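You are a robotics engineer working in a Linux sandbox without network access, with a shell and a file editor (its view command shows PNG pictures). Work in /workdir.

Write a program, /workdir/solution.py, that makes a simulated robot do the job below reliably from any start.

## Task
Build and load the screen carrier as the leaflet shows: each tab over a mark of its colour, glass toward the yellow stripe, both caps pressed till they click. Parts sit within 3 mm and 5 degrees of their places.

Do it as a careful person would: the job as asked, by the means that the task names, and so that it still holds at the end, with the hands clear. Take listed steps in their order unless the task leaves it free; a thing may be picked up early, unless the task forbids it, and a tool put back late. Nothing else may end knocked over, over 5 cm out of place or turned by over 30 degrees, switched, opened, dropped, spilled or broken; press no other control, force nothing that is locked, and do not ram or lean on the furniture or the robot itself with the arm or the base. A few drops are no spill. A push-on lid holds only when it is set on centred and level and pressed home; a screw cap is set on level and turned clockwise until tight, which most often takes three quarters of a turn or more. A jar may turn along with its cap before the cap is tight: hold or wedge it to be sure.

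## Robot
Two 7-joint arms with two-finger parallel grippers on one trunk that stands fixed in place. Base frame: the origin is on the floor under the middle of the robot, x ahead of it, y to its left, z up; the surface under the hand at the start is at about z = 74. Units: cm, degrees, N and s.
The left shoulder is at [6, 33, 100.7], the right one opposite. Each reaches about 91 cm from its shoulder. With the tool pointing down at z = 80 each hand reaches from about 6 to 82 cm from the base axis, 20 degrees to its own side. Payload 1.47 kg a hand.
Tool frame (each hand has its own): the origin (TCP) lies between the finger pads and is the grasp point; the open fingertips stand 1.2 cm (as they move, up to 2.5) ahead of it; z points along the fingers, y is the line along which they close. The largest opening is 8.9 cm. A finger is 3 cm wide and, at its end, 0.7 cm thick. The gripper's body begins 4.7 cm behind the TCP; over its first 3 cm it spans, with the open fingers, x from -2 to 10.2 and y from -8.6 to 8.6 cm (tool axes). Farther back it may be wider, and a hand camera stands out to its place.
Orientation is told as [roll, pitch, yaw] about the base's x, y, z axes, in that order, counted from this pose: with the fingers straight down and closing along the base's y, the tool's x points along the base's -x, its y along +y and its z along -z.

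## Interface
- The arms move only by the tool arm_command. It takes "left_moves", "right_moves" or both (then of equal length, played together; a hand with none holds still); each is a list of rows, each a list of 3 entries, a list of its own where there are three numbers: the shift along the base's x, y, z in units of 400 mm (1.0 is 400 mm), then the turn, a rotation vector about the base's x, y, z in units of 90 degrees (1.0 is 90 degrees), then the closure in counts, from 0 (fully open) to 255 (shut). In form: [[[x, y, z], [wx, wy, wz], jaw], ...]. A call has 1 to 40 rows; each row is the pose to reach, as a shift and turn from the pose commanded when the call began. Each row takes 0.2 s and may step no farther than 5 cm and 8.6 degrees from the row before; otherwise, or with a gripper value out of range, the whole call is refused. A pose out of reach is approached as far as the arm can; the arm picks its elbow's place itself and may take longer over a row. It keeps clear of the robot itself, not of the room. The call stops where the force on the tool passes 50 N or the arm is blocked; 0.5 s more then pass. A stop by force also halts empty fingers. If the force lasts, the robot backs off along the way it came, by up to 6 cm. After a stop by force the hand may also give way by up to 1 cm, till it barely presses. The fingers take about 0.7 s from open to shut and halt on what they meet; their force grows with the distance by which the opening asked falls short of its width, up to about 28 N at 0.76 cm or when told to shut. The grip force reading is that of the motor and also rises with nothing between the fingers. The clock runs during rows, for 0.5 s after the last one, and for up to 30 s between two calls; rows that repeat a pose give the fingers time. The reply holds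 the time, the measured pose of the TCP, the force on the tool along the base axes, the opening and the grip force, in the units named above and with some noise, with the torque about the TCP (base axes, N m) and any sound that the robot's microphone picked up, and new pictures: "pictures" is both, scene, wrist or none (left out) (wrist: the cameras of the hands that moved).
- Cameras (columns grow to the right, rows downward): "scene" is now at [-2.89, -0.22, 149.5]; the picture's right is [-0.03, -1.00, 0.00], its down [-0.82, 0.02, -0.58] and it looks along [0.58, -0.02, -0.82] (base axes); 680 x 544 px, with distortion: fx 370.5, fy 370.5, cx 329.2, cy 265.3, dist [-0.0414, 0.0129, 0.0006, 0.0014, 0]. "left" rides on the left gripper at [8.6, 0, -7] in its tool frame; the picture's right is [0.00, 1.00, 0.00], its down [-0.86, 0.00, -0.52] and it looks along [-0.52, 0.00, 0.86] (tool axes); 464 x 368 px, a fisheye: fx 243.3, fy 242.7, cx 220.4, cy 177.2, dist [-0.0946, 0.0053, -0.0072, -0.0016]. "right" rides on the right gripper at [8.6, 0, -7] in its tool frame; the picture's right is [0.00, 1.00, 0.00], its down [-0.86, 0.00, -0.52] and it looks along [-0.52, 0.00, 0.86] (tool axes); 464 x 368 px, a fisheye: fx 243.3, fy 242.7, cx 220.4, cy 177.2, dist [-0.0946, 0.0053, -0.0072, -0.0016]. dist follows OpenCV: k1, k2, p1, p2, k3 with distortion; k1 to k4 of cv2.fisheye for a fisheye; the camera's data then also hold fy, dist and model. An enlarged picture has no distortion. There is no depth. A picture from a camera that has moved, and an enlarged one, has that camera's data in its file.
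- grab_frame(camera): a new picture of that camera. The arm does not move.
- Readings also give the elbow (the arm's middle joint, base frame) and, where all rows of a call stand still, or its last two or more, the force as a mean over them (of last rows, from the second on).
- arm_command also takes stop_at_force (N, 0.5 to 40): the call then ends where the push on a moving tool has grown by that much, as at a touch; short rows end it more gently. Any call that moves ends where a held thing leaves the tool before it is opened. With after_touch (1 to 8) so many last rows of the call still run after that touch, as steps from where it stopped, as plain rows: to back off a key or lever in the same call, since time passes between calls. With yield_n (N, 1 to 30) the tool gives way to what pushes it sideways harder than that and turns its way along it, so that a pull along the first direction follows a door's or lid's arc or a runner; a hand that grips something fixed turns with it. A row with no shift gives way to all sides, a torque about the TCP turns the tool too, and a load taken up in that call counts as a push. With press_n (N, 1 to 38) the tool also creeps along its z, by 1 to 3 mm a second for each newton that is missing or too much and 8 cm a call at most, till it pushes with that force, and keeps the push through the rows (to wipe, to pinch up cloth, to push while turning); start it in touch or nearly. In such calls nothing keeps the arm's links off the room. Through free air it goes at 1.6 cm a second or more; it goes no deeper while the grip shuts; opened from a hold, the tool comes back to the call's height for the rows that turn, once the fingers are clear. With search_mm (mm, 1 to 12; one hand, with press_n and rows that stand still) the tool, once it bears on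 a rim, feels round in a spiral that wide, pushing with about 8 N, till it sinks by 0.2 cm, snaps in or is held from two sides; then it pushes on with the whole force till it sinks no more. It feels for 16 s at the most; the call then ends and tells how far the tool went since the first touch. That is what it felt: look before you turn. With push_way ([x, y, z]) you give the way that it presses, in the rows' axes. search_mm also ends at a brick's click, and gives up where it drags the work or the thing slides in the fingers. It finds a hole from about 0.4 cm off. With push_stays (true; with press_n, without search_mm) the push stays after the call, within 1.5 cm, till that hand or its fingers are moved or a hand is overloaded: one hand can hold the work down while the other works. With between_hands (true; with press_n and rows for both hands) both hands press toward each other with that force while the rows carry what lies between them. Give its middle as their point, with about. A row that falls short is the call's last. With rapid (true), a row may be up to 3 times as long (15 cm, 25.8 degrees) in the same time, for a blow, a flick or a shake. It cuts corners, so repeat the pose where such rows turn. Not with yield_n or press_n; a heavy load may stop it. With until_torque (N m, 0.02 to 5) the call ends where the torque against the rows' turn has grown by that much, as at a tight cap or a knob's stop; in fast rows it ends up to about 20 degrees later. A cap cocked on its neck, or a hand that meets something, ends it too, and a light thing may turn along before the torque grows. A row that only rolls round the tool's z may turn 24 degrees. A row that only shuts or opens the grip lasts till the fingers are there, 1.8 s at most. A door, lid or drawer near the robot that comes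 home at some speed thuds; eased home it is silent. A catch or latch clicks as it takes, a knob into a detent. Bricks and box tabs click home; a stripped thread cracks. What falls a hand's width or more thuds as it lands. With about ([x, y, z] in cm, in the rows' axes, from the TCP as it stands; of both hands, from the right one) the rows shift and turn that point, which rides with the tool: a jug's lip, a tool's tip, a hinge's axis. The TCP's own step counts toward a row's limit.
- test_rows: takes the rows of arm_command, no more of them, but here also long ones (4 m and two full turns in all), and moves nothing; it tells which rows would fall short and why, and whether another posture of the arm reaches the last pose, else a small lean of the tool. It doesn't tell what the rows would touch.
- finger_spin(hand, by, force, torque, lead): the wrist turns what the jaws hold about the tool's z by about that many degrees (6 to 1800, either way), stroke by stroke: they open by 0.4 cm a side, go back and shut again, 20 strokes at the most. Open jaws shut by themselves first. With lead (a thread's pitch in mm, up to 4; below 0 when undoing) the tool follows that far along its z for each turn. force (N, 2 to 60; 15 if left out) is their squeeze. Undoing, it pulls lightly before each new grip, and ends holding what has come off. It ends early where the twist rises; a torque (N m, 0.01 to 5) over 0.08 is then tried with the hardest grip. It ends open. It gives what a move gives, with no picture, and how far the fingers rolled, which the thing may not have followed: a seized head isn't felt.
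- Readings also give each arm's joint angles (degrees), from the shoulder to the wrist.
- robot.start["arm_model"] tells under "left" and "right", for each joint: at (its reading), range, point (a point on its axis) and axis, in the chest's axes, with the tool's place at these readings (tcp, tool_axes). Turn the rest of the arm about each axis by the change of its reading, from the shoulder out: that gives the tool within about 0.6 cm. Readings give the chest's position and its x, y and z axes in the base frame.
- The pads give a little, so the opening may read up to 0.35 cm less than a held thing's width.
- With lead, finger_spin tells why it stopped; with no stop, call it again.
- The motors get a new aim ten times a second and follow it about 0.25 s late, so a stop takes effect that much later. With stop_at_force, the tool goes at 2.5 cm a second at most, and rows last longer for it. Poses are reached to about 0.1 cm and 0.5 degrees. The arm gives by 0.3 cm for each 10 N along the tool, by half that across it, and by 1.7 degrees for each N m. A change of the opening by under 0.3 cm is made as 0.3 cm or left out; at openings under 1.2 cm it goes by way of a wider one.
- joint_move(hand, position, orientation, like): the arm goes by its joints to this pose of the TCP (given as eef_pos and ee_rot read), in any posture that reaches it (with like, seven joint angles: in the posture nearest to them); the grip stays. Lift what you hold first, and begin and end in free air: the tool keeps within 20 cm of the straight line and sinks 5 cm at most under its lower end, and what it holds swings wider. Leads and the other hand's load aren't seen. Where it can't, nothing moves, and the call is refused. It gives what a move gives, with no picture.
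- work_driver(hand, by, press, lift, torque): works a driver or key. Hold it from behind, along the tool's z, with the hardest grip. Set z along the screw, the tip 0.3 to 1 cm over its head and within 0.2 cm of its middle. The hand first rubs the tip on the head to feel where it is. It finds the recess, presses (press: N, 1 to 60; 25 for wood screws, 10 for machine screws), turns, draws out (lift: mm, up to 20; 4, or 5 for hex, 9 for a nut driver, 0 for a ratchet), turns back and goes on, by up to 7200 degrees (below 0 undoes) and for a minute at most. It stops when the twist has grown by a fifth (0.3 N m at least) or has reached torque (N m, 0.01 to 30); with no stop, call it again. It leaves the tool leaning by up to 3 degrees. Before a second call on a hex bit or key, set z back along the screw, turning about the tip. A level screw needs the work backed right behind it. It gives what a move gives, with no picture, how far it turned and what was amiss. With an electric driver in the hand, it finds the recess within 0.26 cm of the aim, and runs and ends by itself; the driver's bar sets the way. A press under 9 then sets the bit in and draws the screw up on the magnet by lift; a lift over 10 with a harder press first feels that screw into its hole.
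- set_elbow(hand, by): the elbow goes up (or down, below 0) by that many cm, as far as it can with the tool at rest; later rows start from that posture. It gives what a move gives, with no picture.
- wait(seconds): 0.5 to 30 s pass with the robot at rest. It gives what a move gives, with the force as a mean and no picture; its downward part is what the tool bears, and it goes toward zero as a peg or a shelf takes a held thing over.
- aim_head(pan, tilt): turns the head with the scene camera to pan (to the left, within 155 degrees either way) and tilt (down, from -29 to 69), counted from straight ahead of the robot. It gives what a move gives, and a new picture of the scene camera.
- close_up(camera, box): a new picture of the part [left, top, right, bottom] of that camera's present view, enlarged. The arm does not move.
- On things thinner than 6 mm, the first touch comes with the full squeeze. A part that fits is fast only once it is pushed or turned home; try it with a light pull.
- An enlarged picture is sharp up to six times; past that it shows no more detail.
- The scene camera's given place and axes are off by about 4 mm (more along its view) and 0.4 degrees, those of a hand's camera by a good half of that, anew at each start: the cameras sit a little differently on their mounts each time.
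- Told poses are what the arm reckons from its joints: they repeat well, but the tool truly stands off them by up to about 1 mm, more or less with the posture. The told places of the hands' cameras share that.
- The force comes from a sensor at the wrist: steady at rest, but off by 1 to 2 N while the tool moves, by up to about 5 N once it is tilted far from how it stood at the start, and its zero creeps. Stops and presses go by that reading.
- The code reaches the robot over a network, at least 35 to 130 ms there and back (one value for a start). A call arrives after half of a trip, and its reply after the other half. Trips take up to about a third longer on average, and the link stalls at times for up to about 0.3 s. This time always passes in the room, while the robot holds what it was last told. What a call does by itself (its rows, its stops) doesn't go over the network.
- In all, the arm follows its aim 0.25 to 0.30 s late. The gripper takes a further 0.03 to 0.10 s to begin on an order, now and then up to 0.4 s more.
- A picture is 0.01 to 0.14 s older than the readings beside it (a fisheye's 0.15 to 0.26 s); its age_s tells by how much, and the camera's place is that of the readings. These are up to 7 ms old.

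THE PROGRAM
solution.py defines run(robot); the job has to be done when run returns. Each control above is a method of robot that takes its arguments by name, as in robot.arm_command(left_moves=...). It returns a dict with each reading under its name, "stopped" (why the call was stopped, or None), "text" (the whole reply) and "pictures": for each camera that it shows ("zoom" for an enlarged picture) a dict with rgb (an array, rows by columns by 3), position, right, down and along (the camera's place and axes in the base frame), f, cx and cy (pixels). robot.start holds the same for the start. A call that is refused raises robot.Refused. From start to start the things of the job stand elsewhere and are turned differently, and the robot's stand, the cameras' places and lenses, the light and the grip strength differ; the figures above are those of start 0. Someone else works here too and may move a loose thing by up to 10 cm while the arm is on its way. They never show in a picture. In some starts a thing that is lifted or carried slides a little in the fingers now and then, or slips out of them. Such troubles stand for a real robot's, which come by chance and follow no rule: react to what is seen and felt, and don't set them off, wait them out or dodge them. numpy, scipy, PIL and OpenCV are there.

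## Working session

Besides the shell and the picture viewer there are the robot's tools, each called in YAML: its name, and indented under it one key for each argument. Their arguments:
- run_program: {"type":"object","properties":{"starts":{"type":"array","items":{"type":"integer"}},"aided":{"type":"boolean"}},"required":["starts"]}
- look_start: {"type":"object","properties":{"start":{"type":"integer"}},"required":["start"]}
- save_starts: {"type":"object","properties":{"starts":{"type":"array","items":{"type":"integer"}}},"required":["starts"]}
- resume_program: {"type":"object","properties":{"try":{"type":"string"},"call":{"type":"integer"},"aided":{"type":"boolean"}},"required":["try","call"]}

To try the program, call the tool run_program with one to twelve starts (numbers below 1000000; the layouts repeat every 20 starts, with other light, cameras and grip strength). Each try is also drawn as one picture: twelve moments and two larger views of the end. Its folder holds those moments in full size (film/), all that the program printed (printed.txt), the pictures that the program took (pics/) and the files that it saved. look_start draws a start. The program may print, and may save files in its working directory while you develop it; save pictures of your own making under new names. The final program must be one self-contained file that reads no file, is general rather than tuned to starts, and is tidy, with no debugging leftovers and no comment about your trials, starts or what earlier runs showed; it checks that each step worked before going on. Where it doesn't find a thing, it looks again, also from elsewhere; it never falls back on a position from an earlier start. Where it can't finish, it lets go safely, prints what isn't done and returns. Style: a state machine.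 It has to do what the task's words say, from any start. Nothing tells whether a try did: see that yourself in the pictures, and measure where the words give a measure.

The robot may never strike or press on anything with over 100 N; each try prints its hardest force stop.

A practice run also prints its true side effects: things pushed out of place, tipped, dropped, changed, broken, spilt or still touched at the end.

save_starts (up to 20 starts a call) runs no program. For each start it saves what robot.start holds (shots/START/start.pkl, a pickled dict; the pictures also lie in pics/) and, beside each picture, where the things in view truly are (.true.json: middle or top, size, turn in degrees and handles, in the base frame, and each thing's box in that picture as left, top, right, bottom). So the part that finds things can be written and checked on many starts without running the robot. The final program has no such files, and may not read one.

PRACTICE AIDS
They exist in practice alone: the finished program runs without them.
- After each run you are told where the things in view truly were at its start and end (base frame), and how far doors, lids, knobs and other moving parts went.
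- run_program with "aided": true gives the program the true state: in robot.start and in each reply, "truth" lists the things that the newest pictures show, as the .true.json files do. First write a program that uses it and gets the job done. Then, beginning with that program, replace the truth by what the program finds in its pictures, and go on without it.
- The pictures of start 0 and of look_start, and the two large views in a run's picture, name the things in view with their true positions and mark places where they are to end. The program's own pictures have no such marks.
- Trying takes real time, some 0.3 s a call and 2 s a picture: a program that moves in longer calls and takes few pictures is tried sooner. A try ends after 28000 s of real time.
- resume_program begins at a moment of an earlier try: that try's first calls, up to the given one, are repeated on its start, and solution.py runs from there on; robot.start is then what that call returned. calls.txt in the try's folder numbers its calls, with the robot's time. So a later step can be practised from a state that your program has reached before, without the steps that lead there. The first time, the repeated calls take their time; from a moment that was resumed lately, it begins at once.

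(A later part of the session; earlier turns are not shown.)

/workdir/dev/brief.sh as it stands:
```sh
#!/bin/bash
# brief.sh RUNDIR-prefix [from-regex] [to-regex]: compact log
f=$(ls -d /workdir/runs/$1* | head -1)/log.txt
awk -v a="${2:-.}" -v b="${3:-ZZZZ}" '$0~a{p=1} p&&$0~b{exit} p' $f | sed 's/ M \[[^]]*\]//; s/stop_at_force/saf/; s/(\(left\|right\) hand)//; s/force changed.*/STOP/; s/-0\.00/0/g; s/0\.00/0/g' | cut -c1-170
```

View /workdir/view/a.png

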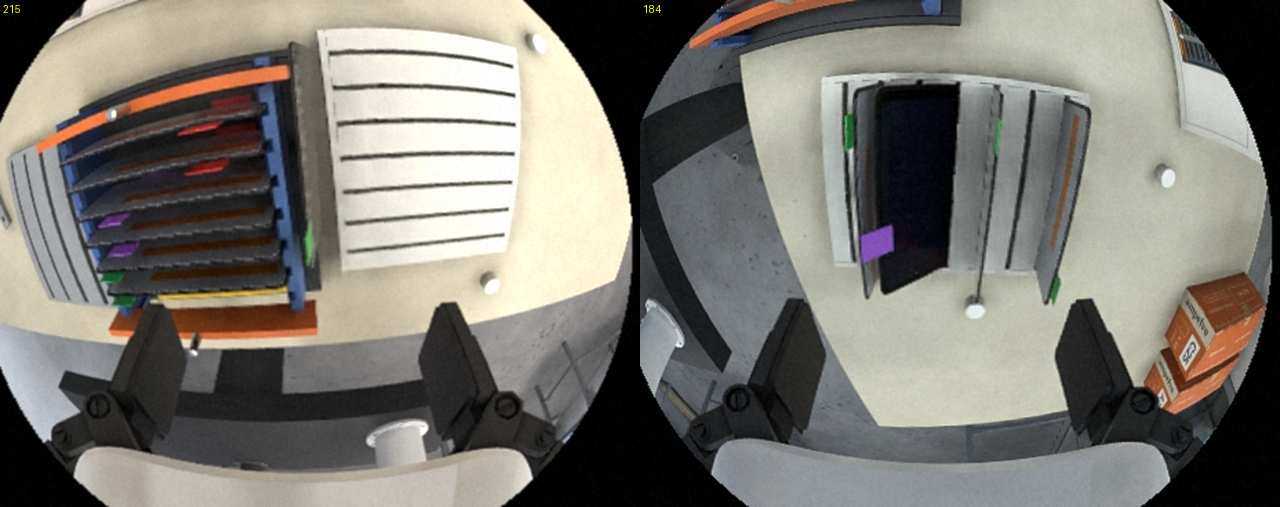

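```bash
cd /workdir && dev/brief.sh 018_start7 "^align side panel step 0" "^release" | grep -vE "^align|^insert|AGAIN" | sed 's/ J\[[^]]*\]//' | cut -c1-140 | head -24; echo; dev/brief.sh 018_start10 "^choose red screen step 5" | grep -vE "^find|^choose|AGAIN" | sed 's/ J\[[^]]*\]//' | cut -c1-150 | head -14
```

```text
    #44 t101 l n20 [52.24 9.53 82.34] [-0.2 -0.1 -92.0] F [0.1 0.3 -1.3] o 1.08    
    #45 t103 l n7 [52.26 9.54 97.54] [-0.2 -0.1 -92.0] F [0.0 0.3 -1.4] o 1.08     
    #46 t105 l n8 [52.19 9.55 82.28] [0.1 0.0 -92.0] F [0.1 0.1 -1.3] o 1.08     
      held truth: rel [-0.04 0 0.02] yaw -0.0 tilt 0
      load moved [0.04 0.04 0.11 -0.07 0.16 0] truth [-0.08 -0.04 -0.09] 0.1 tilt 0
      fit12 pic47 group sup 0.90 of 175 moved [-0.08 0.02 0 0.31 0 0] at [60.54 9.19 74.00 88.33] 
    #48 t106 l n2 [52.09 9.47 82.14] [0.1 -0.5 -91.5] F [0.2 0.1 -1.1] o 1.08     
    #49 t107 l n1 [52.11 9.47 82.21] [0.2 -0.5 -91.5] F [0.2 0.1 -1.1] o 1.08     
    #50 t109 l n5 [52.23 9.63 80.91] [0.0 -1.1 -91.8] F [-0.5 2.1 1.9] o 1.12   {'saf': 10.0} row 5 : STOP
    #51 t110 l n3 [52.14 9.55 82.19] [-0.1 -0.5 -91.8] F [0.4 0.0 -1.5] o 1.12     
      short 0.59
    #52 t111 l n3 [52.14 9.56 82.18] [-0.1 -0.6 -91.8] F [0.3 0.1 -1.4] o 1.12     
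    #53 t113 l n7 [52.16 9.48 97.53] [0.2 -0.2 -91.8] F [0.2 0.1 -1.3] o 1.12     
    #54 t115 l n8 [52.13 9.48 82.18] [0.0 -0.3 -91.5] F [0.1 -0.2 -0.9] o 1.08     
      held truth: rel [-0.06 -0.07 -0.09] yaw -0.4 tilt 2
      load moved [-0.08 -0.01 0 0 -1.09 0] truth [-0.04 -0.06 -0.10] -0.4 tilt 2
      fit13 pic55 group sup 0.84 of 177 moved [-0.01 -0.03 0 0.06 0 0] at [60.57 9.18 74.00 88.39] 
    #56 t116 l n2 [52.20 9.45 82.17] [-0.1 0.7 -91.5] F [0.0 0.3 -1.3] o 1.08     
    #57 t118 l n5 [52.27 9.54 80.97] [-0.3 0.3 -91.8] F [-0.9 3.5 2.4] o 1.12   {'saf': 10.0} row 5 : STOP
    #58 t119 l n3 [52.13 9.41 82.14] [0.2 0.9 -91.3] F [0.0 0.4 -1.4] o 1.12     
      short 0.66
    #59 t120 l n3 [52.14 9.41 82.14] [0.2 0.8 -91.3] F [-0.1 0.4 -1.5] o 1.12     
    #60 t122 l n7 [52.17 9.46 97.47] [0.0 0.7 -91.3] F [0.4 0.0 -1.3] o 1.12     
    #61 t125 l n8 [52.22 9.34 82.18] [0.0 0.7 -91.3] F [0.2 0.1 -1.4] o 1.12     

      plan right 0.1 [0.3 0.0 0.8 180.0 0.0 0.0] [0.3 0.0 0.8 180.0 0.0 0.0]
    #147 t287 r n13 [58.93 -27.07 89.23] [0.1 0.2 -82.4] F [0.3 0.5 0.2] o 1.43    
      search pic148 group 0.3s 0.78[67.0 -23.1 -80.4]
      fit36 pic148 group sup 0.41 of 153 moved [0.22 0.15 0 1.66 0 0] at [67.18 -23.28 74.00 -78.70] 
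    #149 t293 r n22 [36.00 -57.04 102.03] [0.1 0.0 140.0] F [-0.1 0.6 -0.1] o 1.43    
    #150 aim_head {'pan': 0.0, 'tilt': 48.0} 
      search pic153 group 1.0s 0.78[66.8 -23.1 -82.0]
      plan right 0.1 [0.3 0.0 0.8 180.0 0.0 0.0] [0.3 0.0 0.8 180.0 0.0 0.0]
    #154 t300 r n22 [58.38 -27.04 89.24] [0.4 -0.1 -81.9] F [0.0 0.5 0.1] o 1.43    
      search pic155 group 0.3s 0.68[67.1 -23.2 -79.0]
      fit37 pic155 group sup 0.44 of 162 moved [0.15 0.04 0 0.31 0 0] at [67.16 -23.34 74.00 -78.69] 
    #156 t305 r n22 [36.03 -56.98 102.02] [0.0 0.0 140.3] F [0.1 0.3 0.0] o 1.43    
    #157 aim_head {'pan': 0.0, 'tilt': 48.0} 
      search pic160 group 1.2s 0.79[66.8 -23.1 -82.0]
```

```bash
cd /workdir && ls && wc -l src/*.py dev/*.py && cat build.sh && cat src/a_geometry.py src/b_vision.py
```

```text
backup
build.sh
dev
pics
runs
shots
solution.py
src
start0
view
    91 src/a_geometry.py
   291 src/b_vision.py
   216 src/c_parts.py
   244 src/d_arm.py
   176 src/e_plan.py
   172 src/f_bench.py
   316 src/g_job.py
    19 dev/e1.py
    40 dev/e2.py
    51 dev/e3.py
    42 dev/e4.py
    33 dev/e5.py
    33 dev/e6.py
    19 dev/e7.py
    21 dev/e8.py
    14 dev/held.py
    50 dev/lib0.py
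    28 dev/lib1.py
     2 dev/mod.py
    17 dev/montage.py
    35 dev/ov.py
    18 dev/pic.py
    26 dev/reach.py
    29 dev/rect.py
    17 dev/sheet.py
    15 dev/summ.py
    18 dev/surv.py
     9 dev/t_cap.py
    23 dev/t_col.py
    13 dev/t_hold.py
     5 dev/t_hook.py
    34 dev/t_plan.py
    15 dev/t_plan2.py
    17 dev/t_plan3.py
     9 dev/t_post.py
    11 dev/t_scr.py
    19 dev/t_search.py
    94 dev/tail.py
  2282 total
#!/bin/bash
cd /workdir
cat src/[a-z]_*.py > solution.py
[ "$1" = final ] || cat dev/tail.py >> solution.py
python -m py_compile solution.py && rm -rf __pycache__ && wc -l solution.py
"""Builds and loads the screen carrier: panels, rails, screens, keeper bar, caps.

Lengths are in cm and angles in degrees. A pose is a 4 x 4 matrix in the robot's base frame.
A part's own frame has x along the part, y across it and its origin in the middle of its top.
The carrier's frame lies on the table under the base's middle, with x away from the stripe.
"""
import copy
import itertools
import re
from collections import Counter
from dataclasses import dataclass, field

import cv2
import numpy as np
from scipy import ndimage
from scipy.optimize import linear_sum_assignment
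from scipy.spatial.transform import Rotation

TABLE = 74.0
DOWN = np.diag([-1.0, 1.0, -1.0, 1.0])


class Trouble(Exception):
    """A step did not work, and the job cannot go on from here."""


class Dropped(Exception):
    """The part has left the fingers."""


# ---------------------------------------------------------------- poses

def frame(x=0.0, y=0.0, z=0.0, yaw=0.0, pitch=0.0, roll=0.0):
    pose = np.eye(4)
    pose[:3, :3] = Rotation.from_euler("xyz", [roll, pitch, yaw], degrees=True).as_matrix()
    pose[:3, 3] = x, y, z
    return pose


def unframe(pose):
    """The six numbers from which frame() makes this pose."""
    roll, pitch, yaw = Rotation.from_matrix(pose[:3, :3]).as_euler("xyz", degrees=True)
    return np.array([*pose[:3, 3], yaw, pitch, roll])


def inverse(pose):
    return np.linalg.inv(pose)


def carry(pose, points):
    return np.asarray(points, float) @ pose[:3, :3].T + pose[:3, 3]


def shifted(pose, by):
    return frame(*by) @ pose


def distance(one, other):
    """Between two poses, seen from above."""
    return np.linalg.norm((one - other)[:2, 3])


def raised(pose, height):
    return shifted(pose, (0.0, 0.0, height))


def levelled(pose, height):
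    return frame(*pose[:2, 3], height, heading(pose))


def heading(pose):
    return np.degrees(np.arctan2(pose[1, 0], pose[0, 0]))


def unit(vector):
    vector = np.asarray(vector, float)
    return vector / np.maximum(np.linalg.norm(vector, axis=-1, keepdims=True), 1e-9)


def wrap(angle):
    return (angle + 180.0) % 360.0 - 180.0


def direction(angle):
    return np.array([np.cos(np.radians(angle)), np.sin(np.radians(angle)), 0.0])


def bearing(vector):
    return np.degrees(np.arctan2(vector[1], vector[0]))


# ---------------------------------------------------------------- pictures

HUES = {"red": (358, 9), "orange": (18, 10), "yellow": (49, 13), "green": (136, 30),
        "blue": (219, 14), "purple": (269, 20)}
CONTRASTS = {"red": (1, -0.6, -0.4), "orange": (1, 0, -0.9), "yellow": (0.5, 0.5, -0.7),
             "green": (-0.7, 1, -0.3), "blue": (-0.7, 0, 1), "purple": (0.3, -1, 0.8),
             "dark": (-1, -1, -1), "light": (1, 1, 1), "any": (0, 0, 0)}


def ramp(values, low, high):
    return np.clip((values - low) / (high - low), 0.0, 1.0)


def lookup(image, pixels):
    """The image's values at these fractional pixels (an array of rows of pixels)."""
    pixels = pixels.astype(np.float32)
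    return cv2.remap(image, pixels[..., 0], pixels[..., 1], cv2.INTER_LINEAR,
                     borderMode=cv2.BORDER_REPLICATE)


class Picture:
    """A fisheye or undistorted picture, with the camera's pose and the boxes that block its view."""

    def __init__(self, data, correction=np.eye(4)):
        self.rgb = data["rgb"].astype(np.float32)
        self.focal = np.array([data["f"], data.get("fy", data["f"])])
        self.centre = np.array([data["cx"], data["cy"]])
        self.fisheye = data["dist"] if data.get("model") == "fisheye" else None
        told = np.eye(4)
        told[:3] = np.array([data[key] for key in ("right", "down", "along", "position")]).T
        self.pose = told @ correction
        self.blockers = []
        self.tints = {}

    def behind(self, boxes):
        """The same picture, with these further boxes known to block the view."""
        picture = copy.copy(self)
        picture.blockers = self.blockers + boxes
        return picture

    def project(self, points, pose=None):
        local = carry(inverse(self.pose if pose is None else pose), points)
        if self.fisheye is None:
            return local[..., :2] / np.maximum(local[..., 2:], 1e-3) * self.focal + self.centre
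        angle = np.arctan2(np.linalg.norm(local[..., :2], axis=-1, keepdims=True), local[..., 2:])
        bent = angle * np.polyval([*self.fisheye[::-1], 1.0], angle ** 2)
        return unit(local[..., :2]) * bent * self.focal + self.centre

    def sees(self, points):
        eye = self.pose[:3, 3]
        pixels = self.project(points)
        seen = np.all((pixels > 3) & (pixels < np.array(self.rgb.shape[1::-1]) - 4), axis=-1)
        if self.fisheye is not None:
            seen &= unit(points - eye) @ self.pose[:3, 2] > np.cos(np.radians(54.0))
        for pose, low, high in self.blockers:
            start = carry(inverse(pose), eye)
            rays = carry(inverse(pose), points) - start + 1e-9
            near, far = (low - start) / rays, (high - start) / rays
            enter, leave = np.minimum(near, far).max(-1), np.maximum(near, far).min(-1)
            seen &= (enter > leave) | (leave < 0) | ((1 - enter) * np.linalg.norm(rays, axis=-1) < 0.3)
        return seen

    def tint(self, name):
        """For each pixel, from 0 to 1, how much it has of this colour."""
        if name not in self.tints:
            smooth = cv2.GaussianBlur(self.rgb, (0, 0), 0.8)
            hue, saturation, value = cv2.split(cv2.cvtColor(smooth / 255, cv2.COLOR_RGB2HSV))
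            if name in HUES:
                middle, width = HUES[name]
                tint = (ramp(np.abs(wrap(hue - middle)), 1.6 * width, width)
                        * ramp(saturation, 0.28, 0.42) * ramp(saturation * value, 0.04, 0.08))
            else:
                tint = self.neutral_tint(name, smooth + 1, (saturation < 0.35) & (value > 0.25))
            self.tints[name] = tint.astype(np.float32)
        return self.tints[name]

    @staticmethod
    def neutral_tint(name, rgb, pale):
        """Greys are told apart by how their brightness and blueness differ from the table's."""
        logs = np.log(rgb)
        bright = logs.mean(-1)
        blue = cv2.GaussianBlur(logs[..., 2] - logs[..., :2].mean(-1), (0, 0), 1.0)
        table = pale & (blue < np.percentile(blue[pale], 15) + 0.04)
        blue = blue - np.median(blue[table])
        table = pale & (np.abs(blue) < 0.05)
        nearby = cv2.GaussianBlur(np.float32(table), (0, 0), 25) + 1e-3
        level = np.median(bright[table])
        bright = bright - level - cv2.GaussianBlur(np.float32(table * (bright - level)), (0, 0), 25) / nearby
        return {"table": ramp(np.abs(blue), 0.11, 0.06) * ramp(np.abs(bright + 0.1), 0.45, 0.3),
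                "grey": ramp(np.abs(blue - 0.2), 0.13, 0.08) * ramp(np.abs(bright + 0.15), 0.55, 0.4),
                "white": ramp(bright, 0.07, 0.17),
                "dark": ramp(bright, -0.4, -0.65)}[name]


def stitched(zooms):
    """One picture from enlarged parts of the same view."""
    focal = zooms[0]["f"]
    spans = [(-np.array([zoom["cx"], zoom["cy"]]) * focal / zoom["f"],
              np.array(zoom["rgb"].shape[1::-1]) * focal / zoom["f"]) for zoom in zooms]
    first = np.min([corner for corner, _ in spans], axis=0)
    width, height = (np.max([corner + size for corner, size in spans], axis=0) - first).astype(int)
    rgb = np.zeros((height, width, 3), np.uint8)
    for zoom, (corner, _) in zip(zooms, spans):
        placement = np.c_[np.eye(2) * focal / zoom["f"], corner - first]
        cv2.warpAffine(zoom["rgb"], placement, (width, height), rgb, borderMode=cv2.BORDER_TRANSPARENT)
    return Picture({**zooms[0], "rgb": rgb, "cx": -first[0], "cy": -first[1]})


# ---------------------------------------------------------------- searching by colour

def patch(tint, weight, xs, ys, zs):
    """Points that should show this colour (weight over 0) or should not (under 0)."""
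    points = np.array(list(itertools.product(*map(np.atleast_1d, (xs, ys, zs)))), float)
    return tint, weight / len(points), points


def search(picture, patches, centre, reach, headings, cell, count=1, apart=(2.0, 2.0), least=0.35):
    """The level poses near the centre at which the patches agree best with the picture.

    Returns up to count pairs of a score (1 is full agreement) and a pose, the best first.
    """
    margin = int(max(np.linalg.norm(points[:, :2], axis=1).max() for *_, points in patches) / cell) + 2
    nx, ny = (np.broadcast_to(reach, 2) / cell).astype(int)
    grid = np.stack(np.meshgrid(np.arange(-nx - margin, nx + margin + 1),
                                np.arange(-ny - margin, ny + margin + 1), [0], indexing="ij"), -1)
    grid = grid[:, :, 0] * cell + centre
    layers = {}
    for height in {point[2] for *_, points in patches for point in points}:
        plane = grid + (0, 0, height)
        pixels, seen = picture.project(plane), picture.sees(plane)
        for tint in {tint for tint, _, points in patches if height in points[:, 2]}:
            layer = np.float32((2 * lookup(picture.tint(tint), pixels) - 1) * seen)
            layers[tint, height] = cv2.GaussianBlur(layer, (0, 0), 0.6)
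    best = np.full((2 * nx + 1, 2 * ny + 1), -np.inf, np.float32)
    turns = np.zeros_like(best)
    for yaw in headings:
        score = np.zeros_like(best)
        for tint, weight, points in patches:
            total = np.zeros_like(best)
            cells = np.round(carry(frame(yaw=yaw), points)[:, :2] / cell).astype(int) + margin
            for (i, j), height in zip(cells, points[:, 2]):
                total += layers[tint, height][i:i + 2 * nx + 1, j:j + 2 * ny + 1]
            score += weight * total
        turns[score > best] = yaw
        best = np.maximum(best, score)
    best = best / sum(abs(weight) * len(points) for _, weight, points in patches)
    best += 0.05 * cv2.GaussianBlur(best, (0, 0), 2.0)
    places, found = grid[margin:-margin, margin:-margin], []
    while len(found) < count and best.max() > least:
        peak = np.unravel_index(best.argmax(), best.shape)
        found.append((float(best[peak]), frame(*places[peak], turns[peak])))
        best[np.all(np.abs(carry(inverse(found[-1][1]), places)[..., :2]) < apart, axis=-1)] = -np.inf
    return found


# ---------------------------------------------------------------- fitting edges

def edge(start, end, contrast, wall=True, spacing=0.4):
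    """Samples of an edge that has its face on the left, seen from above.

    Each row holds a point, the edge's direction, the way out of the face, the colour by which
    the face differs from what lies beyond, and whether a wall hangs down from the edge.
    """
    start, end = np.array(start, float), np.array(end, float)
    count = max(2, int(np.linalg.norm(end - start) / spacing))
    along = unit(end - start)
    rest = [*along, *unit(np.cross(along, (0, 0, 1))), *unit(CONTRASTS[contrast]), wall]
    return np.array([[*(start + (end - start) * (k + 0.5) / count), *rest] for k in range(count)])


def outline(corners, contrast, wall=True, spacing=0.4):
    return np.vstack([edge(start, end, contrast, wall, spacing)
                      for start, end in zip(corners, [*corners[1:], corners[0]])])


def rectangle(x, y, z, length, width):
    return [(x + i * length / 2, y + j * width / 2, z) for i, j in ((-1, -1), (1, -1), (1, 1), (-1, 1))]


def circle(x, y, z, radius, sides=12):
    return [np.array([x, y, z]) + direction(360 * k / sides) * radius * 1.015 for k in range(sides)]


def moved_edges(edges, pose):
    turn = pose[:3, :3].T
    return np.c_[carry(pose, edges[:, :3]), edges[:, 3:6] @ turn, edges[:, 6:9] @ turn, edges[:, 9:]]


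@dataclass
class Matches:
    """Edge points of a model, and the lines in a picture on which they were found."""
    picture: Picture
    points: np.ndarray
    pixels: np.ndarray
    normals: np.ndarray
    expected: int

    def misses(self, pose, camera=None):
        return np.sum((self.picture.project(carry(pose, self.points), camera) - self.pixels)
                      * self.normals, axis=1)


def match_edges(picture, edges, pose, reach):
    """Looks for each visible edge point within reach (cm) of where the pose puts it."""
    placed = moved_edges(edges, pose)
    sight = placed[:, :3] - picture.pose[:3, 3]
    clean = (placed[:, 12] == 0) | (np.sum(sight * placed[:, 6:9], axis=1) > 0)
    usable = clean & picture.sees(placed[:, :3])
    edges, placed, sight = edges[usable], placed[usable], sight[usable]
    if not len(edges):
        return Matches(picture, np.zeros((0, 3)), np.zeros((0, 2)), np.zeros((0, 2)), 0)
    pixels = picture.project(placed[:, :3])
    tangents = unit(picture.project(placed[:, :3] + 0.01 * placed[:, 3:6]) - pixels)
    normals = tangents[:, ::-1] * (1, -1)
    outward = picture.project(placed[:, :3] + 0.01 * placed[:, 6:9]) - pixels
    normals *= np.sign(np.sum(normals * outward, axis=1, keepdims=True))
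    span = np.maximum(2.5, reach * picture.focal[0] / np.linalg.norm(sight, axis=1))[:, None]
    offsets = np.arange(-np.ceil(span.max()) - 2, np.ceil(span.max()) + 2.1, 0.5)
    lines = pixels[:, None] + offsets[:, None] * normals[:, None]
    profile = sum(lookup(picture.rgb, lines + k * tangents[:, None]) for k in (-1, 0, 1)) / 3
    slope = -2 * ndimage.gaussian_filter1d(profile, 1.5, axis=1, order=1)
    contrast = placed[:, None, 9:12]
    strength = np.where(contrast.any(axis=2), np.sum(slope * contrast, axis=2), np.linalg.norm(slope, axis=2))
    peaks = (strength == ndimage.maximum_filter1d(strength, 3, axis=1)) & (np.abs(offsets) <= span)
    merit = peaks * (strength > 2.5) * np.sqrt(np.abs(strength)) * np.exp(-(offsets / span) ** 2)
    rows = np.flatnonzero(merit.max(axis=1) > 0)
    at = merit[rows].argmax(axis=1)
    before, top, after = (strength[rows, at + k] for k in (-1, 0, 1))
    found = offsets[at] + 0.25 * (after - before) / np.maximum(2 * top - before - after, 1e-6)
    return Matches(picture, edges[rows, :3], pixels[rows] + found[:, None] * normals[rows],
                   normals[rows], len(edges))


def adjust(misses, values, freedom, softness):
    """Robust least squares. freedom says how far each value may stray from zero."""
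    freedom = np.array(freedom, float)
    free = np.flatnonzero(freedom)
    values = np.array(values, float)
    for _ in range(3):
        now = misses(values)
        slopes = np.array([(misses(values + 1e-3 * np.eye(len(values))[k]) - now) / 1e-3 for k in free]).T
        step = np.zeros(len(free))
        for _ in range(6):
            weighted = slopes.T / (1 + ((now + slopes @ step) / softness) ** 2) ** 2 / softness ** 2
            step = -np.linalg.solve(weighted @ slopes + np.diag(freedom[free] ** -2),
                                    weighted @ now + values[free] / freedom[free] ** 2)
        values[free] += step
    return values


@dataclass
class Fit:
    pose: np.ndarray
    support: float
    matches: Matches


def fit(picture, edges, guess, freedom, reach=0.4):
    """Moves the pose until the edges lie on those of the picture.

    freedom holds the leeway for x, y, z, yaw, pitch and roll in the thing's own frame.
    support is the share of the visible edge points that were found in their places.
    """
    values = np.zeros(6)
    for share in (1.0, 1.0, 0.5, 0.25, 0.1, 0.1):
        matches = match_edges(picture, edges, guess @ frame(*values), reach * share)
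        if len(matches.points) < 8:
            return Fit(guess, 0.0, matches)
        softness = max(0.8, 1.5 * np.percentile(np.abs(matches.misses(guess @ frame(*values))), 75))
        values = adjust(lambda v: matches.misses(guess @ frame(*v)), values, freedom, softness)
    pose = guess @ frame(*values)
    return Fit(pose, np.sum(np.abs(matches.misses(pose)) < 1.0) / matches.expected, matches)


def hand_eye(views, guess):
    """The true pose of a level thing and the camera's correction, from its matches in several views.

    Returns None if the views do not agree.
    """
    def misses(values):
        return np.concatenate([view.misses(guess @ frame(*values[6:]), view.picture.pose @ frame(*values[:6]))
                               for view in views])

    values = np.zeros(12)
    for softness in (5.0, 0.8):
        values = adjust(misses, values, (0.3, 0.3, 0.3, 0.35, 0.35, 0.35, 0.5, 0.5, 0, 3.0, 0, 0), softness)
    if np.percentile(np.abs(misses(values)), 80) > 1.0:
        return None
    return guess @ frame(*values[6:]), frame(*values[:6])
```

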